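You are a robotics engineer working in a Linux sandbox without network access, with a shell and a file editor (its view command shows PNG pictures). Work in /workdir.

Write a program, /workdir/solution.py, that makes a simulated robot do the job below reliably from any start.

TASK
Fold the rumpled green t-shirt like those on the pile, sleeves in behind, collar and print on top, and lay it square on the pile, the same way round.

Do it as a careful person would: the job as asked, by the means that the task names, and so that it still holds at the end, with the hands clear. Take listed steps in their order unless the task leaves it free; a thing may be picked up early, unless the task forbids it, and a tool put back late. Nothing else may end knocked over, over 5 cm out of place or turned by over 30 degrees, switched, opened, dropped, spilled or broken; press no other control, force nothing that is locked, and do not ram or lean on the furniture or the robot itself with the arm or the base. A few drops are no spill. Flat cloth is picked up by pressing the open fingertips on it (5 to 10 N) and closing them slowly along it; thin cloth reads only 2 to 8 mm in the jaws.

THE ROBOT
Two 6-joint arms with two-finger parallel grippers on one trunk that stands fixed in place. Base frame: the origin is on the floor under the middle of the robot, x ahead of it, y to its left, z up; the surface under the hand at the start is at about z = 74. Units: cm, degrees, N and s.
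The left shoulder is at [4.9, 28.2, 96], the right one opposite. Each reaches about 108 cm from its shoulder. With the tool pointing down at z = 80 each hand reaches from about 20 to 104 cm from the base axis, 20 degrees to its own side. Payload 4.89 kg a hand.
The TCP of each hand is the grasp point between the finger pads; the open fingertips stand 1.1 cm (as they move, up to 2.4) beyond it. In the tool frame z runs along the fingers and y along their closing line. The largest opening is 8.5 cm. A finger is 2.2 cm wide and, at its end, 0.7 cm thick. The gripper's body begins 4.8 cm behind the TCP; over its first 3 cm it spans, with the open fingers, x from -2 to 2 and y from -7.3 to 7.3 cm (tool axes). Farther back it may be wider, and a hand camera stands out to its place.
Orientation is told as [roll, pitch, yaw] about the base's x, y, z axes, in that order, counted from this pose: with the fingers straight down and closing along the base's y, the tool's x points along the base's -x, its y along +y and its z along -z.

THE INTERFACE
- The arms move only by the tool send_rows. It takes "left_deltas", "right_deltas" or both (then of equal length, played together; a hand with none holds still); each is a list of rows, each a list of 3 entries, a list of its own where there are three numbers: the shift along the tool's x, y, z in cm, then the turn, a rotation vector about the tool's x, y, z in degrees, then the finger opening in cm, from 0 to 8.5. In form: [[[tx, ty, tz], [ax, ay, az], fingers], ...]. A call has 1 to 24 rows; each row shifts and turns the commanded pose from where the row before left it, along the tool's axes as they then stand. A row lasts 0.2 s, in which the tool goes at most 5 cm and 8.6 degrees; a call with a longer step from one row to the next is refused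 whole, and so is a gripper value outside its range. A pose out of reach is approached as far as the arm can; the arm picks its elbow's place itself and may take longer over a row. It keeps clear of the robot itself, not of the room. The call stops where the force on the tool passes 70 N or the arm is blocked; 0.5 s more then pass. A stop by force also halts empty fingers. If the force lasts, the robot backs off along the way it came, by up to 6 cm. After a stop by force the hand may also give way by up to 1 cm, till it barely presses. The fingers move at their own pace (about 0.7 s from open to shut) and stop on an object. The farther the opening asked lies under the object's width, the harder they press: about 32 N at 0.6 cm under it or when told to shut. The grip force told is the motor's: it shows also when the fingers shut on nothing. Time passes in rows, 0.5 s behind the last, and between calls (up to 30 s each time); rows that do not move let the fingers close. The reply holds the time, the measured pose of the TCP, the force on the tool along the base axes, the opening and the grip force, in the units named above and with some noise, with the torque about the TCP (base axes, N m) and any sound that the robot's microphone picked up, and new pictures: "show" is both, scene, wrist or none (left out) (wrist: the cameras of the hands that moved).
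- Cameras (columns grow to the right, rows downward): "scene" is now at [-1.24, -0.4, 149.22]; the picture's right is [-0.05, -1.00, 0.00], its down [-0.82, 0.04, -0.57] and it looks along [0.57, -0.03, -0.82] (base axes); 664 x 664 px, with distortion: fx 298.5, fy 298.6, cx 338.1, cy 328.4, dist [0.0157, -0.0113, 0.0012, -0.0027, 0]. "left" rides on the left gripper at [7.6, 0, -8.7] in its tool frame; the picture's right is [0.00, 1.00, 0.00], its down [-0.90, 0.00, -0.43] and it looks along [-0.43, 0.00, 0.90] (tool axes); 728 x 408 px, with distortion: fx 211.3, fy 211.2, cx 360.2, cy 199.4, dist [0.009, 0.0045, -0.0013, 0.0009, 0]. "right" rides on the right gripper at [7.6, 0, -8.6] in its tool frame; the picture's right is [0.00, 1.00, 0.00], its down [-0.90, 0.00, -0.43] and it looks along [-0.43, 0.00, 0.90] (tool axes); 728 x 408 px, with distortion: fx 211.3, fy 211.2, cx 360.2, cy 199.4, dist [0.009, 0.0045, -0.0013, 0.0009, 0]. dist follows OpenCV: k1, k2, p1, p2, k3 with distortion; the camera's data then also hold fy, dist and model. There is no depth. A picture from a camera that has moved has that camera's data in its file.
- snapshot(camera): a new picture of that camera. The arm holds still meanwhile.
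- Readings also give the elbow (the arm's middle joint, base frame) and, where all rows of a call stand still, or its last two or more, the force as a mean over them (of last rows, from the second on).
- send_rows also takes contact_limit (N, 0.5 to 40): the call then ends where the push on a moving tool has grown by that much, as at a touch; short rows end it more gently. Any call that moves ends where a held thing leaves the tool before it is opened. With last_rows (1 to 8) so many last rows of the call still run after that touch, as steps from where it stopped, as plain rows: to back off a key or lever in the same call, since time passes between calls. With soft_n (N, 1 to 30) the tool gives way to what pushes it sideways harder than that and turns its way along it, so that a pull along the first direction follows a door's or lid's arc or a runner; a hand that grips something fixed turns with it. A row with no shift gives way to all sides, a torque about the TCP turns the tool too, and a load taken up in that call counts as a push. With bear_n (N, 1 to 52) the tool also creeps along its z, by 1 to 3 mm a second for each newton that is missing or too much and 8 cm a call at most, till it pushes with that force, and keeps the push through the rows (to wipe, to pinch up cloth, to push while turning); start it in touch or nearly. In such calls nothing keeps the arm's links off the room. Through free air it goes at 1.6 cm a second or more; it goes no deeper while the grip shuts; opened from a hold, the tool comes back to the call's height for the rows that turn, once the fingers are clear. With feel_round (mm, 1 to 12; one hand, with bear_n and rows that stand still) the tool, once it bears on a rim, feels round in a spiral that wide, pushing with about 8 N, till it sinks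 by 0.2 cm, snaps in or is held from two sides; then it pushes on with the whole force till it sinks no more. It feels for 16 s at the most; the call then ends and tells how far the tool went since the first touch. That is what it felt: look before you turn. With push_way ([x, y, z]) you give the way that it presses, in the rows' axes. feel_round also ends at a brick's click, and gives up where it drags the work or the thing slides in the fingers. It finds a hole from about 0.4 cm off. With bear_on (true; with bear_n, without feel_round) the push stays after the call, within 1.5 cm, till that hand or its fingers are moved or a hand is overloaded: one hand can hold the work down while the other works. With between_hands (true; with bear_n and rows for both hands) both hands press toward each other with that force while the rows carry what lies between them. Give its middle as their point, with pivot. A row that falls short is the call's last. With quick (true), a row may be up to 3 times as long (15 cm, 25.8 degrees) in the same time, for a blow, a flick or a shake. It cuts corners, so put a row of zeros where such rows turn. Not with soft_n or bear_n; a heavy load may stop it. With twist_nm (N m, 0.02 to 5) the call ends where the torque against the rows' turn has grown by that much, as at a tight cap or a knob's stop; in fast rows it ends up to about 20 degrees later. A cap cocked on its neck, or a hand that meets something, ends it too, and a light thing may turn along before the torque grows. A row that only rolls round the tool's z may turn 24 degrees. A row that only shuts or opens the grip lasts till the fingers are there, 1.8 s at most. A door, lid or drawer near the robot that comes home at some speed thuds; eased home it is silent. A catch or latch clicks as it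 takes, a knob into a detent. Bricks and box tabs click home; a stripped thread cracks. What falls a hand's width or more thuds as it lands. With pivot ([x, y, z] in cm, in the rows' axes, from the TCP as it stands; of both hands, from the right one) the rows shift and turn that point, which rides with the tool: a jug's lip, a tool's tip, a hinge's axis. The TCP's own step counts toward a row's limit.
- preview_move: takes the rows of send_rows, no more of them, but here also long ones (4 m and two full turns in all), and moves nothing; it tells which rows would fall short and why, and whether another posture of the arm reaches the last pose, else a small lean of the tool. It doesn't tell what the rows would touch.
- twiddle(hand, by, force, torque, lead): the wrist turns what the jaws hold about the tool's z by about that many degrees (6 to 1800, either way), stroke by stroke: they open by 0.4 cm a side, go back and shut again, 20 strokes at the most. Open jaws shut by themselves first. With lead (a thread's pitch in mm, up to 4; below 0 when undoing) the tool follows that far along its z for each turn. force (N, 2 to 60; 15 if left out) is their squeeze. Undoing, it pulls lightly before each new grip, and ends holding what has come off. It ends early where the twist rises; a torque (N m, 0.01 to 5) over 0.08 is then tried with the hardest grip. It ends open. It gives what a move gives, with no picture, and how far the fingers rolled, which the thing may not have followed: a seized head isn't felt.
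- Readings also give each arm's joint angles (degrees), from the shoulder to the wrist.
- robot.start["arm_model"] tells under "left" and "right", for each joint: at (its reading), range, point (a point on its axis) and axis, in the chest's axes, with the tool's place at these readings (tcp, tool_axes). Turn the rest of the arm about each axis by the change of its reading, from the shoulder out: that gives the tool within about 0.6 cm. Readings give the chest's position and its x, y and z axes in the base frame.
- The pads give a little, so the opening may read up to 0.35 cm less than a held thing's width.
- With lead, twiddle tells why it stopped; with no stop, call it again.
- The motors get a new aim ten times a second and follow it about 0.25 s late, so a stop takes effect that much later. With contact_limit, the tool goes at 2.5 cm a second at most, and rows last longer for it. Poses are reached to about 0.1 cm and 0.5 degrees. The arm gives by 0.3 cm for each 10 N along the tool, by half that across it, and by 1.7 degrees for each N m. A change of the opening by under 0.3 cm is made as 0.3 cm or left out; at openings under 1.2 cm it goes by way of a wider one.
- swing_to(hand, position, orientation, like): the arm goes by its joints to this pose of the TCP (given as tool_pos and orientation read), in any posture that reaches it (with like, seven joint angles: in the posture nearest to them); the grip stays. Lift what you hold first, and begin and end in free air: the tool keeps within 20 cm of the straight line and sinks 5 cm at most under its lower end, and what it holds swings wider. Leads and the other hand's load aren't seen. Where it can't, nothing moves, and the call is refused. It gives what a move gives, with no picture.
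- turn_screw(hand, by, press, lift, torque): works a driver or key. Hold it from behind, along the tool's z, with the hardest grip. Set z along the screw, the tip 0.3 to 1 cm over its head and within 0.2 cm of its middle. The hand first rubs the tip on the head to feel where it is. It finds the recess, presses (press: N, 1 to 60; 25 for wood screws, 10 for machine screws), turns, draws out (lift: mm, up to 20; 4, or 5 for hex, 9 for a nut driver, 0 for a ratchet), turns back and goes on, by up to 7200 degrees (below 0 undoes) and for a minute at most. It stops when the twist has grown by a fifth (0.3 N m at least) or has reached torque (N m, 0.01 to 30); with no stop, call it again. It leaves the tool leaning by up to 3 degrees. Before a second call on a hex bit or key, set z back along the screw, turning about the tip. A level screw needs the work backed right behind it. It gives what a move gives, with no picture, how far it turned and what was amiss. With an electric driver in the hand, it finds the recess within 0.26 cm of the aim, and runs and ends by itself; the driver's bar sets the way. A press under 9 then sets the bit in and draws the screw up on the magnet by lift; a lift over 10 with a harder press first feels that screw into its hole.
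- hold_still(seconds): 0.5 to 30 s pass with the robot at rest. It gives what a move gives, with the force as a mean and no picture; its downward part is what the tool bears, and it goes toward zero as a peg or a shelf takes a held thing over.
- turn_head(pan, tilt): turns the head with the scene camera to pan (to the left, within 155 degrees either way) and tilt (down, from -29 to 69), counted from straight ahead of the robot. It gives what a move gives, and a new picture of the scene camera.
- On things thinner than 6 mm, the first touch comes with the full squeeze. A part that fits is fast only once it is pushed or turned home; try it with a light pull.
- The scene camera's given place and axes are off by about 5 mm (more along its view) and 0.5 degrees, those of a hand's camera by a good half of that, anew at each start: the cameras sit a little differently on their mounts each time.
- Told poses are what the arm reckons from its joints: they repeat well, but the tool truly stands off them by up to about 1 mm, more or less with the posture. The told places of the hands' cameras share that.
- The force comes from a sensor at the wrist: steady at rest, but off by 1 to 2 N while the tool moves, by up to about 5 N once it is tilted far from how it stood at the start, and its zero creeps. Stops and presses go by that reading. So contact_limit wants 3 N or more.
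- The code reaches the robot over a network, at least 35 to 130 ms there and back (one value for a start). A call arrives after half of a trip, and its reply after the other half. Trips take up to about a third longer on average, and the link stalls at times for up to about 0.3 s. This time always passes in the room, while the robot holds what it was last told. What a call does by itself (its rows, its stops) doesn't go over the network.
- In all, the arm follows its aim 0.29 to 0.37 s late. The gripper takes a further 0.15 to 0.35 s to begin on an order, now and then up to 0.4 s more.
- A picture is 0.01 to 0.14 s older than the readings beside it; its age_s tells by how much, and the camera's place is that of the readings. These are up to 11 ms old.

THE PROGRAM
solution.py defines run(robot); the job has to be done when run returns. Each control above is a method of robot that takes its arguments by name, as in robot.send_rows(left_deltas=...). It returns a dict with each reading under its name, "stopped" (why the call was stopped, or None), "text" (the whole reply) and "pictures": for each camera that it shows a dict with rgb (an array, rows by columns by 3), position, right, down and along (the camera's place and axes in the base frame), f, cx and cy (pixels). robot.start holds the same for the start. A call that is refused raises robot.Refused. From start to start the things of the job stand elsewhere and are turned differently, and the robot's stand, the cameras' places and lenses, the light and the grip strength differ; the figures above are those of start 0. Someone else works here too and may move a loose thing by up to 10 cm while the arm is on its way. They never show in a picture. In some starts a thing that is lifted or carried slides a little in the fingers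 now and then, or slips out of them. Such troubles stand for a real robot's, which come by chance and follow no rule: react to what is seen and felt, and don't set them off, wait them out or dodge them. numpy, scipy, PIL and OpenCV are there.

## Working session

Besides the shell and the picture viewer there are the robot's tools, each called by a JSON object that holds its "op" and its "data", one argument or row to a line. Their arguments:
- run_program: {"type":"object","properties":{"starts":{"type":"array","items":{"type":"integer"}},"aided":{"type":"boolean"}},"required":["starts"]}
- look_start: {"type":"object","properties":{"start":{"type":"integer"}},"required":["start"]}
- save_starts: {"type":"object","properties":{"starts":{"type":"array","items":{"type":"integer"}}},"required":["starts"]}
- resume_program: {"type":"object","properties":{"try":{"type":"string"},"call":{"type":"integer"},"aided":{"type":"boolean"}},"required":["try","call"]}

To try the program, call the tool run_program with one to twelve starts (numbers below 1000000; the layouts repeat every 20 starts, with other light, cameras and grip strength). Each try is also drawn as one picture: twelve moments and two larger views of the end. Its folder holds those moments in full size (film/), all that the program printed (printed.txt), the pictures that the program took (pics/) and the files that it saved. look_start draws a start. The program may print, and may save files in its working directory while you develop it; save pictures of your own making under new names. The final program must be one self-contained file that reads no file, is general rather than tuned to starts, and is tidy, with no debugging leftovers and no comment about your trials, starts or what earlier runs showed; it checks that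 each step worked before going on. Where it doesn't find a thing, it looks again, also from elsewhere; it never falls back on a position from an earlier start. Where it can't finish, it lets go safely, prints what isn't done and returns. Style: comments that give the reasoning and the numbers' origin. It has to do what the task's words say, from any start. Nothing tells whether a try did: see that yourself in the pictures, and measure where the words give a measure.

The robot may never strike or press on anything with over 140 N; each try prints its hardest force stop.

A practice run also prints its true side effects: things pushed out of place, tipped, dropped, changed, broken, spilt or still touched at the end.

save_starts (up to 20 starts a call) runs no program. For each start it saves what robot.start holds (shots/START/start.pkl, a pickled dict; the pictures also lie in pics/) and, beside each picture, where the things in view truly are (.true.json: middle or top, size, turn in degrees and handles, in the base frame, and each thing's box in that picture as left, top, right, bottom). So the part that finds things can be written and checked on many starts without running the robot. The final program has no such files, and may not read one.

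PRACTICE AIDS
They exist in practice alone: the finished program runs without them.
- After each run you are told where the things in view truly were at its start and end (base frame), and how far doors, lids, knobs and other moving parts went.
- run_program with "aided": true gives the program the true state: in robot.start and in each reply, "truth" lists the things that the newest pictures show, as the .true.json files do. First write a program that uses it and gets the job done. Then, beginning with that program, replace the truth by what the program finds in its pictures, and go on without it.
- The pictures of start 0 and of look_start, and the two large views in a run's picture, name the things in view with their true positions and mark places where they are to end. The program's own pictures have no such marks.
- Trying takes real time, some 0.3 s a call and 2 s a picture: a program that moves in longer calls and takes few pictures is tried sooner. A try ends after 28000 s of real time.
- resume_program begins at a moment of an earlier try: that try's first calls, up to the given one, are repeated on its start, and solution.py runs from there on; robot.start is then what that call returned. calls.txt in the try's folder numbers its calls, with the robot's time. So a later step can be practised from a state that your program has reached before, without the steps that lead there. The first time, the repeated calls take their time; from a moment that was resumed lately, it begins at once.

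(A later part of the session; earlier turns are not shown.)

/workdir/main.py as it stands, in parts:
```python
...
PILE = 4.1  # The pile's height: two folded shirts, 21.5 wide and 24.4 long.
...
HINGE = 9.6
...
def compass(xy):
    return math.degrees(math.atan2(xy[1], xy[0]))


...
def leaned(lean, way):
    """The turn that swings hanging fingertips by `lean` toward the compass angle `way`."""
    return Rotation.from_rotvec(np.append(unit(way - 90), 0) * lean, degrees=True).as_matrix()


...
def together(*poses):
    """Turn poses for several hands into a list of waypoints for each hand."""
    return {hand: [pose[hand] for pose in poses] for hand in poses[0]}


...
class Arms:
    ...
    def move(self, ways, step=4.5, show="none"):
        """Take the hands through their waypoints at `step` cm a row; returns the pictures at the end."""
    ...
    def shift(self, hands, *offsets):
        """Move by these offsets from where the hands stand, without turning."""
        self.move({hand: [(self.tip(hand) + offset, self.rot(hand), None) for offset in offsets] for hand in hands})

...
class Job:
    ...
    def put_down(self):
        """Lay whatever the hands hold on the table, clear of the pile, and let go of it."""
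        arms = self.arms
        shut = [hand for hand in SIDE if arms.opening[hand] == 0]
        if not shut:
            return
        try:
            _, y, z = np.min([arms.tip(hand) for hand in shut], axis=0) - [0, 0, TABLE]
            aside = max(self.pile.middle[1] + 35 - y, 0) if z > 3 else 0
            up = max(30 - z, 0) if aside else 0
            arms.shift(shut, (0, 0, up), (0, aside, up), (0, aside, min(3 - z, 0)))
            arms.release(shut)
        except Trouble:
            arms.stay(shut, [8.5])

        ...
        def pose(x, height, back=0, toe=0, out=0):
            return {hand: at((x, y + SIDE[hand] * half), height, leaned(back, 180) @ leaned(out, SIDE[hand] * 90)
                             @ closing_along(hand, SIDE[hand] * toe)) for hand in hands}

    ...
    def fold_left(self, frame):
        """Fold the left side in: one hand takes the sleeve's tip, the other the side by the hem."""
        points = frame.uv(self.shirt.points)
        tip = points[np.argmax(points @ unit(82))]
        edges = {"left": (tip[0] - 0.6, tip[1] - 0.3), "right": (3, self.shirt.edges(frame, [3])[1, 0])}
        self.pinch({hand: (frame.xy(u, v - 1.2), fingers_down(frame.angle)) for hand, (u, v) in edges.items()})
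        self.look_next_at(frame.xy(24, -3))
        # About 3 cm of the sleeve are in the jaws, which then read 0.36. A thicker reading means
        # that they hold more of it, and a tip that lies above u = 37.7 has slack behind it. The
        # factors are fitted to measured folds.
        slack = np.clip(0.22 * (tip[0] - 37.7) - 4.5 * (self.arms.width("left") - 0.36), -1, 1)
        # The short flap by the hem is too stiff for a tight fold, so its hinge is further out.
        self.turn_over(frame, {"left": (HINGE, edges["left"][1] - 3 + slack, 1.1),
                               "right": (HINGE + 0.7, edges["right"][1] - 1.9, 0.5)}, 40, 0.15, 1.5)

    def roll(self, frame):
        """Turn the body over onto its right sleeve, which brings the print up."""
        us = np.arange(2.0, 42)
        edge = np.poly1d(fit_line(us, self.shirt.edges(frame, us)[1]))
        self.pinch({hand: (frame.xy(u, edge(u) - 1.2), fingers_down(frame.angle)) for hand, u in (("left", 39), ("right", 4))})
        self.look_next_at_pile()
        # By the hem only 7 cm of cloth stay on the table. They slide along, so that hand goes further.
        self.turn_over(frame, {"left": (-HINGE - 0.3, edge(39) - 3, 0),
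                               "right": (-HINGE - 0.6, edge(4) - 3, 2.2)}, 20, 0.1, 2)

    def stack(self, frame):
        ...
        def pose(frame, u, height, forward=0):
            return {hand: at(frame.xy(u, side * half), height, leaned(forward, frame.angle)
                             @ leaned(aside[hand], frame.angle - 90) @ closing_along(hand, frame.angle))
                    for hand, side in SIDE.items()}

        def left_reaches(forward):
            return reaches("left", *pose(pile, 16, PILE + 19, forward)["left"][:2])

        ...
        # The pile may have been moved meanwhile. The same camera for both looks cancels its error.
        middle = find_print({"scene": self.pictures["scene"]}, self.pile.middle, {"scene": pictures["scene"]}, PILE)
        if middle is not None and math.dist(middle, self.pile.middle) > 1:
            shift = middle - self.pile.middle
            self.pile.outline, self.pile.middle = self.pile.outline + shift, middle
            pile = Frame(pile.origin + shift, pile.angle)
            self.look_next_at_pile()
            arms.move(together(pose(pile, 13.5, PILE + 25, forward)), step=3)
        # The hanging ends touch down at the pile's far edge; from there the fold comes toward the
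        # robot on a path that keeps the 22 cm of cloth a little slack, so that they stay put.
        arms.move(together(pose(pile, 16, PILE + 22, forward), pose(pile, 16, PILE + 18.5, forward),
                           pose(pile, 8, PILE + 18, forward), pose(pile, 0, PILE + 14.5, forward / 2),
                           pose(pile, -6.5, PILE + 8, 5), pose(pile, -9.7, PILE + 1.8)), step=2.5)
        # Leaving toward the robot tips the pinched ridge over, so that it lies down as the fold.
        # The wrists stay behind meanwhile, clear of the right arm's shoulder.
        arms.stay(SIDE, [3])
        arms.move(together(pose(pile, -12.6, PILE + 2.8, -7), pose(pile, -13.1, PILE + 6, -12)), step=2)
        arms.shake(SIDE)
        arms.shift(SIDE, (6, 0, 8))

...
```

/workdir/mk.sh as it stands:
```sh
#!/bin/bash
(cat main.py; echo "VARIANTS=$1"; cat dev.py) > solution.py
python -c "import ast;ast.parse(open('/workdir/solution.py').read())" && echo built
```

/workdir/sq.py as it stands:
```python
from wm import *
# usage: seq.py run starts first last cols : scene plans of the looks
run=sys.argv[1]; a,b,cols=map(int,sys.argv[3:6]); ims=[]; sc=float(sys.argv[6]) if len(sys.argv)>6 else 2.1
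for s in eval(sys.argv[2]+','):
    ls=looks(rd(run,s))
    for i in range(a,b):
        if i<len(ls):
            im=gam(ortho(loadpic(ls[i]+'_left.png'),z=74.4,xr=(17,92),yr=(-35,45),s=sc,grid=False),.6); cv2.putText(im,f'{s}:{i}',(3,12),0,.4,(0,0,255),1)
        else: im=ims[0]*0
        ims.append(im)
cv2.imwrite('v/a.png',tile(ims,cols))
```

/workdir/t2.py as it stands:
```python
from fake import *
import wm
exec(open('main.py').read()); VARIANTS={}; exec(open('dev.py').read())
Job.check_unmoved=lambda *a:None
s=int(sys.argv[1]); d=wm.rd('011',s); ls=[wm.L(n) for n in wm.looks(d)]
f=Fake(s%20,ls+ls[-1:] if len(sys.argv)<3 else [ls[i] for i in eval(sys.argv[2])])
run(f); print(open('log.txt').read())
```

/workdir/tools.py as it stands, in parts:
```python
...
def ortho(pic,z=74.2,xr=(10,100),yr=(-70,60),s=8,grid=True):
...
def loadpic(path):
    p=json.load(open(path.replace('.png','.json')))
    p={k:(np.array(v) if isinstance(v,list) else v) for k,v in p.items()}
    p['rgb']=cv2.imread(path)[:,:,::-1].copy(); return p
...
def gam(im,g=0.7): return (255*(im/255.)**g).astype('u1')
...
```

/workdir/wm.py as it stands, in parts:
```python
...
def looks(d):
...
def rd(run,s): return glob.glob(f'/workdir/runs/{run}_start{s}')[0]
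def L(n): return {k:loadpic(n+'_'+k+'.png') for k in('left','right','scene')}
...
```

View /workdir/v/a.png

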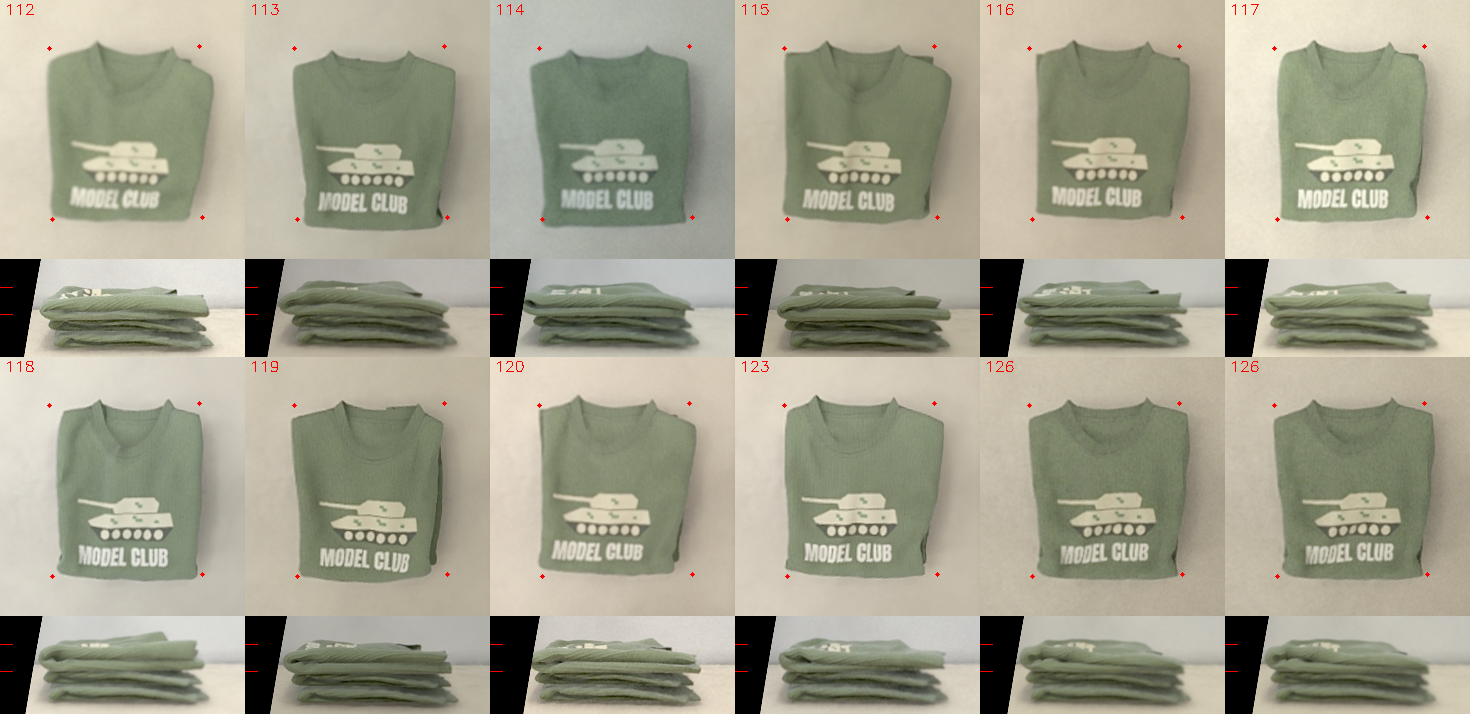

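```bash
cd /workdir && python - <<'E'
s=open('main.py').read()
def rep(a,b):
    global s
    assert s.count(a)==1,a
    s=s.replace(a,b)
rep('''            arms.shift(shut, (0, 0, up), (0, aside, up), (0, aside, min(3 - z, 0)))
''','''            ways = {}
            for hand in shut:
                # A hand that leans far forward would bring its forearm down on the table.
                tip, rot = arms.tip(hand), arms.rot(hand)
                erect = leaned(max(compass((-rot[2, 2], rot[0, 2])), 0), 180) @ rot
                ways[hand] = [(tip + (0, 0, up), rot, None), (tip + (0, aside, up), erect, None),
                              (tip + (0, aside, min(3 - z, 0)), erect, None)]
            arms.move(ways)
''')
rep('''        # The hanging ends touch down at the pile's far edge; from there the fold comes toward the
        # robot on a path that keeps the 22 cm of cloth a little slack, so that they stay put.
        arms.move(together(pose(pile, 16, PILE + 22, forward), pose(pile, 16, PILE + 18.5, forward),
                           pose(pile, 8, PILE + 18, forward), pose(pile, 0, PILE + 14.5, forward / 2),
                           pose(pile, -6.5, PILE + 8, 5), pose(pile, -9.7, PILE + 1.8)), step=2.5)
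''','''        # The hanging ends are let down behind the pile and drawn up over its far edge, which smooths
        # them; where that is out of reach, they touch down on the edge itself. The fold then comes
        # toward the robot on a path that keeps the 22 cm of cloth a little slack, so that they stay put.
        landing = [(16, 22), (16, 18.5), (8, 18)] if left_reaches(40) else [(13.5, 20.5), (7.5, 19.5)]
        arms.move(together(*(pose(pile, u, PILE + height, forward) for u, height in landing),
                           pose(pile, 0, PILE + 14.5, forward / 2), pose(pile, -6.3, PILE + 7.5, 5),
                           pose(pile, -9.7, PILE + 1.8)), step=2.5)
''')
rep('''edges["left"][1] - 3 + slack, 1.1),''','''edges["left"][1] - 3 + slack, 1.6),''')
rep('''"right": (HINGE + 0.7, edges''','''"right": (HINGE + 1.3, edges''')
rep('''"right": (-HINGE - 0.6, edge(4)''','''"right": (-HINGE - 1.1, edge(4)''')
open('main.py','w').write(s)
E
for s in 51 29 24; do python t2.py $s > t2.out 2>&1; tail -4 t2.out | cut -c1-200; done; ./mk.sh "{'all':dict(turns=8)}"
```

```text
print shift [-0.  0.]
print shift [1.4 0.4]
[c41 87s/6] END None

print shift [0. 0.]
print shift [ 0.8 -0.4]
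[c41 87s/5] END None

print shift [0. 0.]
print shift [ 0.8 -0.2]
[c41 87s/5] END None

built
```

{"op": "run_program", "data": {
  "starts": [121,122,124,125,127,128,129,130,132,135,151,137],
  "aided": true
}}

```text
start 121: the program ran to its end; ended at 140 s after 44 calls; force stops 0; side effects: none; picture: runs/023_start121/film.png
truly, at the start (base frame, cm): green t-shirt middle [54.4, 8.7, 74.9], its own corners (two of the hem, then the upper outer ends) [[45.6, 0.3, 74.2], [31.9, 17.5, 74.3], [66.8, 33.5, 74.2], [52.4, -12.2, 74.1]], the middle of its top edge [74.1, 5.4, 74.2], 68% lying open; folded green t-shirt middle [48.4, -37.8, 77.1], turned -89.0 degrees; folded green t-shirt middle [49.2, -37.3, 75.0], turned -91.0 degrees; box of collar cards middle [91.4, -20.5, 76.5], turned -87.0 degrees
truly, at the end (base frame, cm): green t-shirt middle [47.8, -37.1, 79.2], its own corners (two of the hem, then the upper outer ends) [[59.6, -32.0, 78.6], [59.1, -42.3, 79.2], [53.8, -38.0, 79.3], [55.2, -38.1, 78.8]], the middle of its top edge [60.1, -38.6, 78.9], 30% lying open; folded green t-shirt middle [48.4, -37.8, 77.1], turned -89.0 degrees; folded green t-shirt middle [49.2, -37.3, 75.0], turned -91.0 degrees
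done

start 122: the program ran to its end; ended at 128 s after 43 calls; force stops 0; side effects: none; picture: runs/023_start122/film.png
truly, at the start (base frame, cm): green t-shirt middle [55.3, -0.3, 74.9], its own corners (two of the hem, then the upper outer ends) [[45.6, -7.6, 74.2], [34.2, 11.1, 74.3], [70.7, 22.8, 74.2], [50.9, -20.8, 74.1]], the middle of its top edge [74.5, -6.0, 74.2], 68% lying open; folded green t-shirt middle [48.4, -42.8, 77.1], turned -89.0 degrees; folded green t-shirt middle [49.2, -42.3, 75.0], turned -91.0 degrees; box of size stickers middle [91.4, 36.5, 75.7], turned -97.0 degrees; box of swing tags middle [91.4, 49.5, 76.2], turned -86.0 degrees; box of collar cards middle [91.4, -25.5, 76.5], turned -87.0 degrees
truly, at the end (base frame, cm): green t-shirt middle [48.1, -43.3, 79.4], its own corners (two of the hem, then the upper outer ends) [[60.0, -37.7, 79.1], [59.4, -48.3, 79.1], [55.4, -44.5, 78.8], [54.3, -40.3, 78.7]], the middle of its top edge [60.3, -43.6, 78.7], 29% lying open; folded green t-shirt middle [48.4, -42.8, 77.1], turned -89.0 degrees; folded green t-shirt middle [49.2, -42.3, 75.0], turned -91.0 degrees
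done

start 124: the program ran to its end; ended at 135 s after 43 calls; force stops 0; side effects: none; picture: runs/023_start124/film.png
truly, at the start (base frame, cm): green t-shirt middle [51.3, 4.6, 74.9], its own corners (two of the hem, then the upper outer ends) [[40.4, -0.8, 74.2], [32.6, 19.7, 74.3], [70.6, 24.4, 74.2], [43.1, -14.8, 74.1]], the middle of its top edge [69.0, -4.6, 74.2], 68% lying open; folded green t-shirt middle [48.4, -37.8, 77.1], turned -89.0 degrees; folded green t-shirt middle [49.2, -37.3, 75.0], turned -91.0 degrees; box of collar cards middle [91.4, -20.5, 76.5], turned -87.0 degrees; box of size stickers middle [91.4, 41.5, 75.7], turned -97.0 degrees; box of shirt bags middle [91.4, -43.5, 76.0], turned -92.0 degrees
truly, at the end (base frame, cm): green t-shirt middle [47.5, -37.3, 79.3], its own corners (two of the hem, then the upper outer ends) [[59.7, -32.3, 79.6], [60.1, -45.1, 79.3], [52.6, -38.3, 79.9], [53.2, -33.1, 79.3]], the middle of its top edge [59.3, -37.4, 79.0], 29% lying open; folded green t-shirt middle [48.4, -37.8, 77.1], turned -89.0 degrees; folded green t-shirt middle [49.2, -37.3, 75.0], turned -91.0 degrees
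done

start 125: the program ran to its end; ended at 137 s after 43 calls; force stops 0; side effects: none; picture: runs/023_start125/film.png
truly, at the start (base frame, cm): green t-shirt middle [43.0, -4.2, 74.9], its own corners (two of the hem, then the upper outer ends) [[32.8, -10.7, 74.2], [22.8, 8.8, 74.3], [60.1, 17.7, 74.2], [37.1, -24.3, 74.1]], the middle of its top edge [61.7, -11.3, 74.2], 68% lying open; folded green t-shirt middle [43.4, -47.8, 77.1], turned -89.0 degrees; folded green t-shirt middle [44.2, -47.3, 75.0], turned -91.0 degrees; box of collar cards middle [86.4, -30.5, 76.5], turned -87.0 degrees; box of shirt bags middle [86.4, -53.5, 76.0], turned -92.0 degrees; box of size stickers middle [86.4, 31.5, 75.7], turned -97.0 degrees
truly, at the end (base frame, cm): green t-shirt middle [42.8, -47.5, 79.4], its own corners (two of the hem, then the upper outer ends) [[54.2, -42.8, 79.6], [54.6, -52.2, 79.1], [46.6, -46.6, 79.6], [49.7, -47.0, 78.7]], the middle of its top edge [54.6, -49.3, 78.9], 28% lying open; folded green t-shirt middle [43.4, -47.8, 77.1], turned -89.0 degrees; folded green t-shirt middle [44.2, -47.3, 75.0], turned -91.0 degrees
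done

start 127: the program ran to its end; ended at 135 s after 43 calls; force stops 0; side effects: none; picture: runs/023_start127/film.png
truly, at the start (base frame, cm): green t-shirt middle [52.6, -0.1, 74.9], its own corners (two of the hem, then the upper outer ends) [[42.7, -7.2, 74.2], [31.7, 11.8, 74.3], [68.4, 22.7, 74.2], [47.7, -20.5, 74.1]], the middle of its top edge [71.6, -6.2, 74.2], 68% lying open; folded green t-shirt middle [48.4, -37.8, 77.1], turned -89.0 degrees; folded green t-shirt middle [49.2, -37.3, 75.0], turned -91.0 degrees; box of size stickers middle [91.4, 41.5, 75.7], turned -97.0 degrees
truly, at the end (base frame, cm): green t-shirt middle [47.9, -37.9, 79.4], its own corners (two of the hem, then the upper outer ends) [[58.9, -34.5, 79.0], [57.3, -50.4, 74.7], [53.8, -39.0, 78.6], [54.7, -35.7, 79.2]], the middle of its top edge [60.5, -37.5, 79.0], 29% lying open; folded green t-shirt middle [48.4, -37.8, 77.1], turned -89.0 degrees; folded green t-shirt middle [49.2, -37.3, 75.0], turned -91.0 degrees
done

start 128: the program ran to its end; ended at 138 s after 43 calls; force stops 0; side effects: none; picture: runs/023_start128/film.png
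truly, at the start (base frame, cm): green t-shirt middle [57.8, -10.2, 74.9], its own corners (two of the hem, then the upper outer ends) [[48.9, -18.5, 74.2], [35.5, -1.1, 74.3], [70.6, 14.3, 74.2], [55.6, -31.1, 74.1]], the middle of its top edge [77.5, -13.9, 74.2], 68% lying open; folded green t-shirt middle [53.4, -47.8, 77.1], turned -89.0 degrees; folded green t-shirt middle [54.2, -47.3, 75.0], turned -91.0 degrees; box of size stickers middle [96.4, 31.5, 75.7], turned -97.0 degrees; box of swing tags middle [96.4, 44.5, 76.2], turned -86.0 degrees
truly, at the end (base frame, cm): green t-shirt middle [53.2, -48.3, 79.4], its own corners (two of the hem, then the upper outer ends) [[64.3, -43.3, 79.5], [62.9, -52.4, 79.9], [59.1, -50.0, 80.5], [59.4, -48.3, 79.5]], the middle of its top edge [65.5, -48.9, 78.6], 29% lying open; folded green t-shirt middle [53.4, -47.8, 77.1], turned -89.0 degrees; folded green t-shirt middle [54.2, -47.3, 75.0], turned -91.0 degrees
done

start 129: the program ran to its end; ended at 125 s after 44 calls; force stops 0; side effects: none; picture: runs/023_start129/film.png
truly, at the start (base frame, cm): green t-shirt middle [54.0, 7.1, 74.9], its own corners (two of the hem, then the upper outer ends) [[42.9, 2.1, 74.2], [35.9, 22.9, 74.3], [74.1, 26.1, 74.2], [45.0, -11.9, 74.1]], the middle of its top edge [71.3, -2.8, 74.2], 68% lying open; folded green t-shirt middle [48.4, -37.8, 77.1], turned -89.0 degrees; folded green t-shirt middle [49.2, -37.3, 75.0], turned -91.0 degrees; box of size stickers middle [91.4, 41.5, 75.7], turned -97.0 degrees; box of collar cards middle [91.4, -20.5, 76.5], turned -87.0 degrees; box of swing tags middle [91.4, 54.5, 76.2], turned -86.0 degrees
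truly, at the end (base frame, cm): green t-shirt middle [48.3, -37.2, 79.4], its own corners (two of the hem, then the upper outer ends) [[59.0, -32.9, 79.0], [60.2, -44.3, 80.6], [54.0, -37.2, 80.1], [55.5, -37.7, 78.7]], the middle of its top edge [60.9, -38.2, 78.2], 28% lying open; folded green t-shirt middle [48.4, -37.8, 77.1], turned -89.0 degrees; folded green t-shirt middle [49.2, -37.3, 75.0], turned -91.0 degrees
done

start 130: the program ran to its end; ended at 127 s after 43 calls; force stops 0; side effects: none; picture: runs/023_start130/film.png
truly, at the start (base frame, cm): green t-shirt middle [45.1, -6.5, 74.9], its own corners (two of the hem, then the upper outer ends) [[36.2, -14.7, 74.2], [22.9, 2.8, 74.3], [58.1, 18.0, 74.2], [42.7, -27.3, 74.1]], the middle of its top edge [64.7, -10.3, 74.2], 68% lying open; folded green t-shirt middle [43.4, -47.8, 77.1], turned -89.0 degrees; folded green t-shirt middle [44.2, -47.3, 75.0], turned -91.0 degrees; box of shirt bags middle [86.4, -53.5, 76.0], turned -92.0 degrees; box of collar cards middle [86.4, -30.5, 76.5], turned -87.0 degrees; box of size stickers middle [86.4, 31.5, 75.7], turned -97.0 degrees
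truly, at the end (base frame, cm): green t-shirt middle [42.7, -47.7, 79.3], its own corners (two of the hem, then the upper outer ends) [[54.5, -44.8, 79.1], [54.4, -55.4, 79.3], [47.5, -47.5, 79.3], [49.6, -47.6, 78.7]], the middle of its top edge [54.5, -48.7, 79.0], 28% lying open; folded green t-shirt middle [43.4, -47.8, 77.1], turned -89.0 degrees; folded green t-shirt middle [44.2, -47.3, 75.0], turned -91.0 degrees
done

start 132: the program ran to its end; ended at 132 s after 43 calls; force stops 0; side effects: none; picture: runs/023_start132/film.png
truly, at the start (base frame, cm): green t-shirt middle [55.3, -5.5, 74.9], its own corners (two of the hem, then the upper outer ends) [[46.0, -13.3, 74.2], [33.5, 4.8, 74.3], [69.3, 18.5, 74.2], [52.0, -26.2, 74.1]], the middle of its top edge [74.7, -10.1, 74.2], 69% lying open; folded green t-shirt middle [48.4, -42.8, 77.1], turned -89.0 degrees; folded green t-shirt middle [49.2, -42.3, 75.0], turned -91.0 degrees; box of size stickers middle [91.4, 36.5, 75.7], turned -97.0 degrees; box of collar cards middle [91.4, -25.5, 76.5], turned -87.0 degrees; box of swing tags middle [91.4, 49.5, 76.2], turned -86.0 degrees
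truly, at the end (base frame, cm): green t-shirt middle [48.0, -42.5, 79.3], its own corners (two of the hem, then the upper outer ends) [[59.6, -38.4, 79.5], [58.8, -47.4, 79.2], [54.8, -42.9, 79.7], [51.9, -40.6, 79.0]], the middle of its top edge [60.2, -42.4, 79.3], 29% lying open; folded green t-shirt middle [48.4, -42.8, 77.1], turned -89.0 degrees; folded green t-shirt middle [49.2, -42.3, 75.0], turned -91.0 degrees
done

start 135: the program ran to its end; ended at 135 s after 43 calls; force stops 0; side effects: none; picture: runs/023_start135/film.png
truly, at the start (base frame, cm): green t-shirt middle [53.0, 3.4, 74.9], its own corners (two of the hem, then the upper outer ends) [[41.3, 0.2, 74.2], [37.5, 21.8, 74.3], [75.8, 19.2, 74.2], [41.3, -14.0, 74.1]], the middle of its top edge [68.7, -9.0, 74.2], 68% lying open; folded green t-shirt middle [48.4, -37.8, 77.1], turned -89.0 degrees; folded green t-shirt middle [49.2, -37.3, 75.0], turned -91.0 degrees; box of size stickers middle [91.4, 41.5, 75.7], turned -97.0 degrees; box of swing tags middle [91.4, 54.5, 76.2], turned -86.0 degrees; box of collar cards middle [91.4, -20.5, 76.5], turned -87.0 degrees
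truly, at the end (base frame, cm): green t-shirt middle [48.0, -37.6, 79.3], its own corners (two of the hem, then the upper outer ends) [[59.7, -33.5, 78.9], [59.5, -44.0, 79.2], [54.0, -40.5, 79.0], [53.9, -33.4, 79.7]], the middle of its top edge [60.0, -37.1, 79.0], 30% lying open; folded green t-shirt middle [48.4, -37.8, 77.1], turned -89.0 degrees; folded green t-shirt middle [49.2, -37.3, 75.0], turned -91.0 degrees
done

start 151: the program ran to its end; ended at 134 s after 43 calls; force stops 0; side effects: none; picture: runs/023_start151/film.png
truly, at the start (base frame, cm): green t-shirt middle [66.0, -5.3, 74.9], its own corners (two of the hem, then the upper outer ends) [[59.2, -15.4, 74.2], [42.2, -1.5, 74.3], [72.9, 21.5, 74.2], [68.5, -26.2, 74.1]], the middle of its top edge [86.0, -4.4, 74.2], 69% lying open; folded green t-shirt middle [58.4, -47.8, 77.1], turned -89.0 degrees; folded green t-shirt middle [59.2, -47.3, 75.0], turned -91.0 degrees
truly, at the end (base frame, cm): green t-shirt middle [58.2, -47.4, 79.5], its own corners (two of the hem, then the upper outer ends) [[69.5, -45.3, 79.2], [69.5, -56.6, 79.9], [64.1, -47.5, 80.7], [63.8, -48.3, 78.9]], the middle of its top edge [70.2, -46.6, 78.9], 28% lying open; folded green t-shirt middle [58.4, -47.8, 77.1], turned -89.0 degrees; folded green t-shirt middle [59.2, -47.3, 75.0], turned -91.0 degrees
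done

start 137: the program ran to its end; ended at 137 s after 43 calls; force stops 0; side effects: none; picture: runs/023_start137/film.png
truly, at the start (base frame, cm): green t-shirt middle [61.6, 0.7, 74.9], its own corners (two of the hem, then the upper outer ends) [[53.1, -8.1, 74.2], [38.8, 8.6, 74.3], [73.0, 25.9, 74.2], [60.4, -20.3, 74.1]], the middle of its top edge [81.4, -1.9, 74.2], 68% lying open; folded green t-shirt middle [53.4, -42.8, 77.1], turned -89.0 degrees; folded green t-shirt middle [54.2, -42.3, 75.0], turned -91.0 degrees; box of size stickers middle [96.4, 36.5, 75.7], turned -97.0 degrees
truly, at the end (base frame, cm): green t-shirt middle [53.1, -42.0, 79.3], its own corners (two of the hem, then the upper outer ends) [[64.3, -37.3, 79.4], [64.8, -47.4, 79.1], [58.7, -43.1, 78.7], [60.5, -38.9, 79.4]], the middle of its top edge [65.0, -42.1, 78.5], 30% lying open; folded green t-shirt middle [53.4, -42.8, 77.1], turned -89.0 degrees; folded green t-shirt middle [54.2, -42.3, 75.0], turned -91.0 degrees
done
```

```bash
cd /workdir && python meas.py 023 2>&1 | cut -c1-200; python fin2.py 023 121,122,124,125,127,128 4; cp v/a.png v/b.png; python fin2.py 023 129,130,132,135,151,137 4; for d in runs/023_*; do grep 'T top' $d/log.txt | tail -1 | cut -c1-40; done
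```

```text
121 tip 23.9 -24.3 w0.41/9. h  8.9  9.2  9.7 |strip W 20.4 20.0 L 9.7 R10.1 |pk u -12.3 12.5 v -11.7 11.9 W 21.6/23.6 out L0.5 R1.3 col -0.5 fill 0.88
122 tip 24.5 -25.7 w0.28/40 h  9.7  9.9  9.3 |strip W 20.4 19.4 L 9.5 R10.1 |pk u -12.3 12.7 v -13.9 10.0 W 21.6/23.9 out L0.2 R2.0 col  0.7 fill 0.87
124 tip 24.6 -22.4 w0.27/35 h  9.6  8.9  9.2 |strip W 20.9 19.5 L 9.8 R 9.6 |pk u -12.2 12.3 v -11.0 11.3 W 21.0/22.3 out L0.5 R0.8 col  0.3 fill 0.92
125 tip 23.2 -23.1 w0.37/7. h  8.9  9.2  8.5 |strip W 20.0 19.0 L10.2 R 8.6 |pk u -12.2 12.5 v -11.0 10.9 W 21.0/21.9 out L0.5 R0.4 col -1.7 fill 0.91
127 tip 25.1 -22.3 w0.29/7. h 11.1 10.3  9.5 |strip W 21.4 21.5 L10.1 R10.4 |pk u -12.3 12.3 v -12.9 10.9 W 21.6/23.8 out L0.4 R1.6 col -0.4 fill 0.87
128 tip 24.7 -26.1 w0.31/30 h  9.9 10.0  8.5 |strip W 21.8 20.6 L10.9 R 9.3 |pk u -12.3 13.3 v -12.6 10.5 W 22.4/23.1 out L0.7 R0.2 col -1.0 fill 0.89
129 tip 26.8 -22.7 w0.32/22 h  8.9  8.6  7.9 |strip W 20.4 19.4 L 9.1 R 7.9 |pk u -11.9 13.3 v -10.1 11.1 W 20.4/21.2 out L0.7 R0.2 col -0.6 fill 0.91
130 tip 25.0 -23.0 w0.28/19 h  8.9  9.4  9.0 |strip W 20.6 20.0 L10.0 R 9.7 |pk u -12.1 12.3 v -11.5 11.1 W 21.0/22.6 out L0.6 R0.9 col -1.0 fill 0.89
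132 tip 24.1 -23.9 w0.25/25 h  9.6  9.4  9.4 |strip W 20.9 20.3 L 9.6 R 9.7 |pk u -12.5 12.7 v -12.1 11.2 W 21.6/23.3 out L0.7 R0.9 col  0.7 fill 0.89
135 tip 23.8 -23.0 w0.41/6. h 10.8 10.5 10.3 |strip W 21.1 20.7 L 9.5 R10.8 |pk u -12.1 12.7 v -11.7 11.0 W 21.8/22.7 out L0.2 R0.7 col  1.3 fill 0.91
137 tip 25.4 -22.4 w0.44/7. h  9.6  9.7  9.7 |strip W 20.0 20.2 L 9.5 R10.4 |pk u -12.5 12.5 v -11.1 12.1 W 21.2/23.2 out L0.9 R1.1 col  0.2 fill 0.88
151 tip 22.2 -25.3 w0.72/8. h  9.5  9.1  8.8 |strip W 19.5 19.1 L 8.4 R10.3 |pk u -11.8 12.9 v -10.9 11.2 W 21.0/22.1 out L0.2 R0.9 col  1.4 fill 0.91
[c42 131s/830] T top 81.8 own [[59.6, -3
[c41 120s/757] T top 82.3 own [[60.0, -3
[c41 126s/776] T top 81.7 own [[59.7, -3
[c41 128s/811] T top 81.9 own [[54.2, -4
[c41 126s/725] T top 82.7 own [[58.9, -3
[c41 129s/823] T top 82.0 own [[64.3, -4
[c42 116s/673] T top 83.5 own [[59.0, -3
[c41 118s/735] T top 82.5 own [[54.5, -4
[c41 123s/776] T top 82.1 own [[59.6, -3
[c41 126s/798] T top 82.1 own [[59.7, -3
[c41 128s/819] T top 82.4 own [[64.3, -3
[c41 124s/788] T top 82.4 own [[69.5, -4
```

View /workdir/v/b.png

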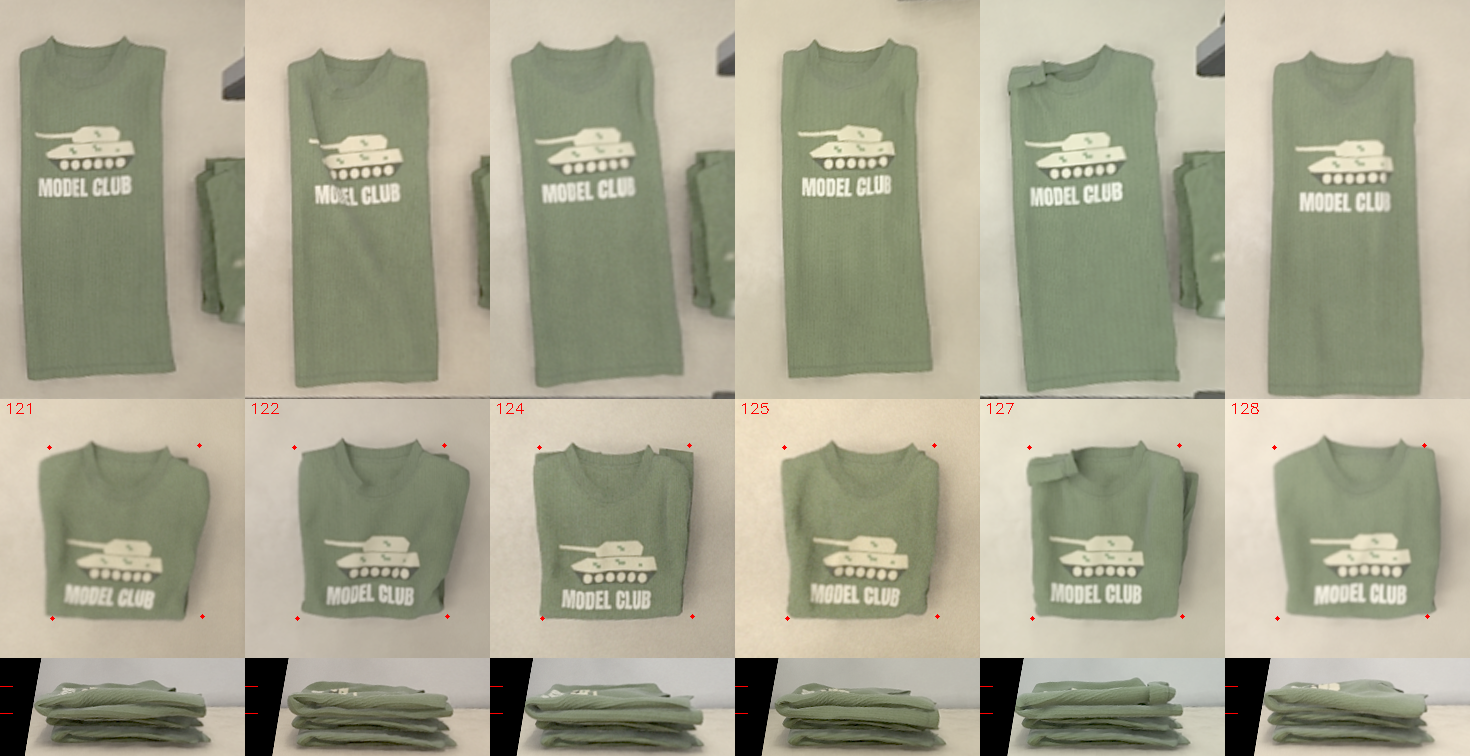

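View /workdir/v/a.png

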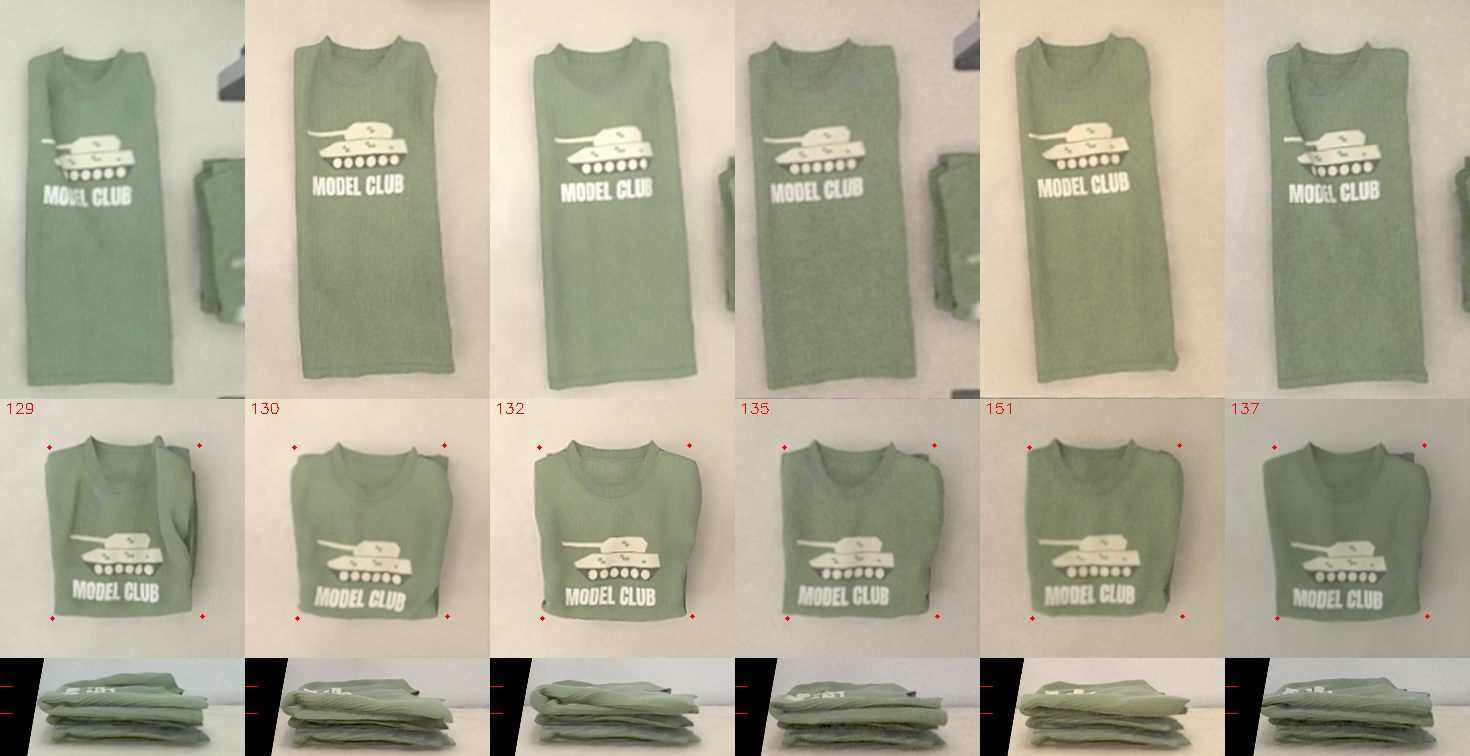

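```bash
cd /workdir && python meas.py 016 018 020 022 023 > m.txt 2>&1; python - <<'E'
import re,numpy as np
rows=[]
for l in open('/workdir/m.txt'):
    m=re.match(r'\s*(\d+) tip (\S+) (\S+) w.*? h +(\S+) +(\S+) +(\S+) \|strip W (\S+) (\S+) L *(\S+) R *(\S+) \|pk u (\S+) (\S+) v (\S+) (\S+) W (\S+)/(\S+) out L(\S+) R(\S+) col +(\S+) fill (\S+)',l)
    if m: rows.append([float(x) for x in m.groups()])
A=np.array(rows); n='s tipL tipR h0 h1 h2 W0 W1 L R u0 u1 v0 v1 Wm Wb oL oR col fill'.split(); D=dict(zip(n,A.T)); print(len(A))
for y in('Wm','Wb','oL','oR','fill','col'):
    X=np.column_stack([np.ones(len(A))]+[D[k]-D[k].mean() for k in('W0','W1','L','R')]); b,*_=np.linalg.lstsq(X,D[y],rcond=None); r=D[y]-X@b
    se=np.sqrt(np.diag(np.linalg.inv(X.T@X))*r.var())
    print(y,b.round(3),se.round(3)[1:],'sd',D[y].std().round(2),'res',r.std().round(2))
print({k:(D[k].mean().round(1),D[k].std().round(2)) for k in n})
E
python sq.py 023 127 1 9 3 0.9 2>&1 | tail -2; cut -c1-250 runs/023_start127/log.txt
```

```text
59
Wm [20.797  0.207  0.294  0.313  0.316] [0.129 0.174 0.158 0.128] sd 0.7 res 0.47
Wb [22.125  0.156  0.168  0.533  0.591] [0.177 0.239 0.217 0.176] sd 0.89 res 0.64
oL [ 0.498  0.013 -0.068  0.162  0.042] [0.071 0.096 0.087 0.071] sd 0.27 res 0.26
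oR [ 0.78  -0.038 -0.088  0.087  0.266] [0.111 0.15  0.136 0.11 ] sd 0.44 res 0.4
fill [ 0.902 -0.002  0.001 -0.007 -0.007] [0.004 0.006 0.005 0.004] sd 0.02 res 0.02
col [-0.002 -0.007  0.018 -0.531  0.538] [0.178 0.24  0.218 0.177] sd 0.92 res 0.64
{'s': (np.float64(102.3), np.float64(21.98)), 'tipL': (np.float64(23.7), np.float64(1.14)), 'tipR': (np.float64(-23.7), np.float64(1.15)), 'h0': (np.float64(9.1), np.float64(0.6)), 'h1': (np.float64(9.3), np.float64(0.57)), 'h2': (np.float64(9.1), np.float64(0.72)), 'W0': (np.float64(19.9), np.float64(0.64)), 'W1': (np.float64(19.5), np.float64(0.71)), 'L': (np.float64(9.6), np.float64(0.62)), 'R': (np.float64(9.6), np.float64(0.84)), 'u0': (np.float64(-12.2), np.float64(0.53)), 'u1': (np.float64(12.8), np.float64(0.52)), 'v0': (np.float64(-11.2), np.float64(0.84)), 'v1': (np.float64(10.9), np.float64(0.66)), 'Wm': (np.float64(20.8), np.float64(0.7)), 'Wb': (np.float64(22.1), np.float64(0.89)), 'oL': (np.float64(0.5), np.float64(0.27)), 'oR': (np.float64(0.8), np.float64(0.44)), 'col': (np.float64(-0.0), np.float64(0.92)), 'fill': (np.float64(0.9), np.float64(0.02))}
{'turns': 8}
[c2 4s/9] T top 80.2 own [[42.7, -7.2, 74.2], [31.7, 11.8, 74.3], [68.4, 22.7, 74.2], [47.7, -20.5, 74.1]] neck [71.6, -6.2, 74.2] size None
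[c2 4s/9] shoulders True face_up False area 1261
[c2 4s/9] OPEN_OUT
[c5 18s/78] pinched F[-1.5, 1.5] l [71.0, 12.3, 0.3] w0.23/13.3 r [58.0, -16.5, 0.2] w0.29/25.3
[c7 28s/160] release F[-0.6, 0.1] l [70.5, 24.4, 0.7] w0.23/12.3 r [70.9, -10.0, 1.0] w0.23/24.5
[c12 36s/177] T top 77.3 own [[28.7, -11.0, 74.9], [27.9, 23.5, 74.9], [66.7, 30.6, 74.1], [69.1, -13.9, 74.7]] neck [74.2, 6.7, 74.2] size None
[c12 36s/177] FOLD_LEFT frame [28.4  6.1] 0.6 edges [[-17.9, -17.8, -17.7, -17.7, -21.6, -22.3, -15.3], [17.9, 17.8, 17.7, 17.7, 22.2, 24.9, 17.3]]
[c15 52s/252] pinched F[0.0, -2.0] l [66.1, 30.1, 0.3] w0.29/7.6 r [31.4, 22.8, 0.2] w0.29/8.0
[c16 55s/279] release F[0.1, 0.2] l [66.4, 1.7, 1.4] w0.23/6.4 r [31.4, 11.4, 1.4] w0.29/7.0
[c21 64s/305] T top 77.5 own [[28.2, -10.3, 75.1], [28.3, 10.4, 75.3], [66.1, 1.3, 75.5], [68.8, -14.0, 74.8]] neck [74.4, 6.4, 74.2] size None
[c21 64s/305] ROLL frame [28.5  6.3] -0.0 edges [[-17.3, -17.3, -17.1, -17.3, -21.5, -22.1, -13.1], [10.9, 10.9, 10.5, 10.3, 10.3, 10.3, 9.7]]
[c24 74s/357] pinched F[0.1, -1.4] l [67.5, 15.1, 0.5] w0.44/25.0 r [32.6, 16.0, 0.4] w0.39/24.8
[c25 79s/408] release F[0.1, 0.8] l [67.4, -20.6, 2.0] w0.44/24.4 r [32.4, -25.2, 1.8] w0.36/24.3
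[c30 89s/437] T top 78.7 own [[27.5, -14.1, 74.2], [28.7, -24.0, 74.2], [65.0, -11.6, 74.6], [67.9, -14.4, 74.7]] neck [73.1, -12.1, 74.2] size None
[c30 89s/437] STACK frame [ 27.6 -15.7] 3.0 edges [[-11.4, -9.9, -10.3, -10.7, -10.4, -10.2, -10.2], [10.1, 10.3, 10.3, 10.6, 10.4, 10.2, 10.3]]
[c30 89s/437] pile [ 48.6 -38.2] 0.0 [22.8 20.8] print [30.8  0.6]
[c33 106s/560] pinched F[0.6, -0.9] l [50.5, -9.2, 0.7] w0.75/14.0 r [51.2, -20.2, 0.4] w0.68/12.9
print shift [0.2 0. ]
[c41 126s/725] T top 82.7 own [[58.9, -34.5, 79.0], [57.3, -50.4, 74.7], [53.8, -39.0, 78.6], [54.7, -35.7, 79.2]] neck [60.5, -37.5, 79.0] size None
print shift [1.  1.2]
[c41 126s/725] END None
```

View /workdir/runs/023_start127/film.png

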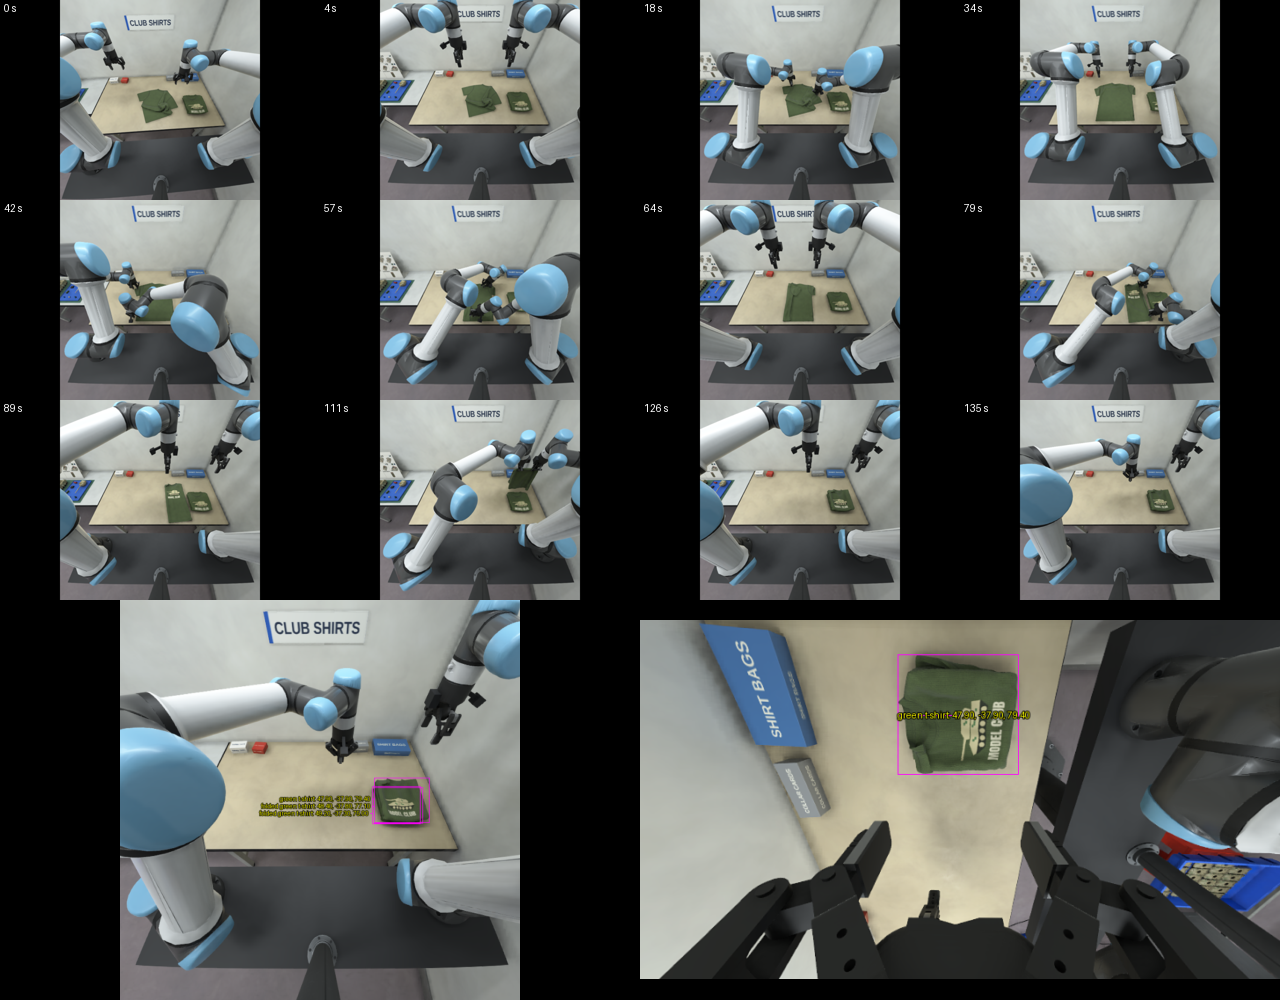

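```bash
cd /workdir && cat wm.py sq.py; cat > x.py <<'E'
from wm import *
import sys
run=sys.argv[1]; starts=eval(sys.argv[2]+','); rows=[]
for s in starts:
    ls=looks(rd(run,s)); ims=[]
    for n,y in zip(ls[1:4],(6,2,-15)):
        for cam in ('left',):
            ims.append(gam(ortho(loadpic(n+f'_{cam}.png'),z=74.6,xr=(24,90),yr=(y-30,y+30),s=7,grid=False),.55))
    rows.append(np.hstack(ims))
cv2.imwrite('/workdir/v/a.png',np.vstack(rows))
E
python x.py 023 127,122
```

```text
import sys,glob,re,cv2,numpy as np
from tools import *
# usage: wm.py run starts looks cam z xr yr scale : ortho views of the n-th "look" (pictures with all three cameras and open fingers high up)
def looks(d):
    out=[]
    for f in sorted(glob.glob(d+'/pics/*_left.png')):
        n=f[:-9]
        if n.endswith('000'): continue
        try: a=json.load(open(n+'_left.json')); b=json.load(open(n+'_right.json')); json.load(open(n+'_scene.json'))
        except Exception: continue
        if a['position'][2]>120 and b['position'][2]>120: out.append(n)
    return out
def rd(run,s): return glob.glob(f'/workdir/runs/{run}_start{s}')[0]
def L(n): return {k:loadpic(n+'_'+k+'.png') for k in('left','right','scene')}
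if __name__=='__main__':
    run=sys.argv[1]; starts=eval(sys.argv[2]+','); idx=eval(sys.argv[3]+','); cams=sys.argv[4].split(','); z=float(sys.argv[5]); xr=eval(sys.argv[6]); yr=eval(sys.argv[7]); sc=float(sys.argv[8]); cols=int(sys.argv[9])
    ims=[]
    for i in idx:
      for cam in cams:
        for s in starts:
            ls=looks(rd(run,s))
            try:
                im=gam(ortho(loadpic(ls[i]+f'_{cam}.png'),z=z,xr=xr,yr=yr,s=sc),.6); cv2.putText(im,f'{s}:{ls[i][-3:]}{cam[0]}',(25,30),0,.6,(0,0,255),2)
            except IndexError: im=np.zeros((int((xr[1]-xr[0])*sc),int((yr[1]-yr[0])*sc),3),'u1')
            ims.append(im)
    cv2.imwrite('/workdir/v/a.png',tile(ims,cols))
from wm import *
# usage: seq.py run starts first last cols : scene plans of the looks
run=sys.argv[1]; a,b,cols=map(int,sys.argv[3:6]); ims=[]; sc=float(sys.argv[6]) if len(sys.argv)>6 else 2.1
for s in eval(sys.argv[2]+','):
    ls=looks(rd(run,s))
    for i in range(a,b):
        if i<len(ls):
            im=gam(ortho(loadpic(ls[i]+'_left.png'),z=74.4,xr=(17,92),yr=(-35,45),s=sc,grid=False),.6); cv2.putText(im,f'{s}:{i}',(3,12),0,.4,(0,0,255),1)
        else: im=ims[0]*0
        ims.append(im)
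cv2.imwrite('v/a.png',tile(ims,cols))
```

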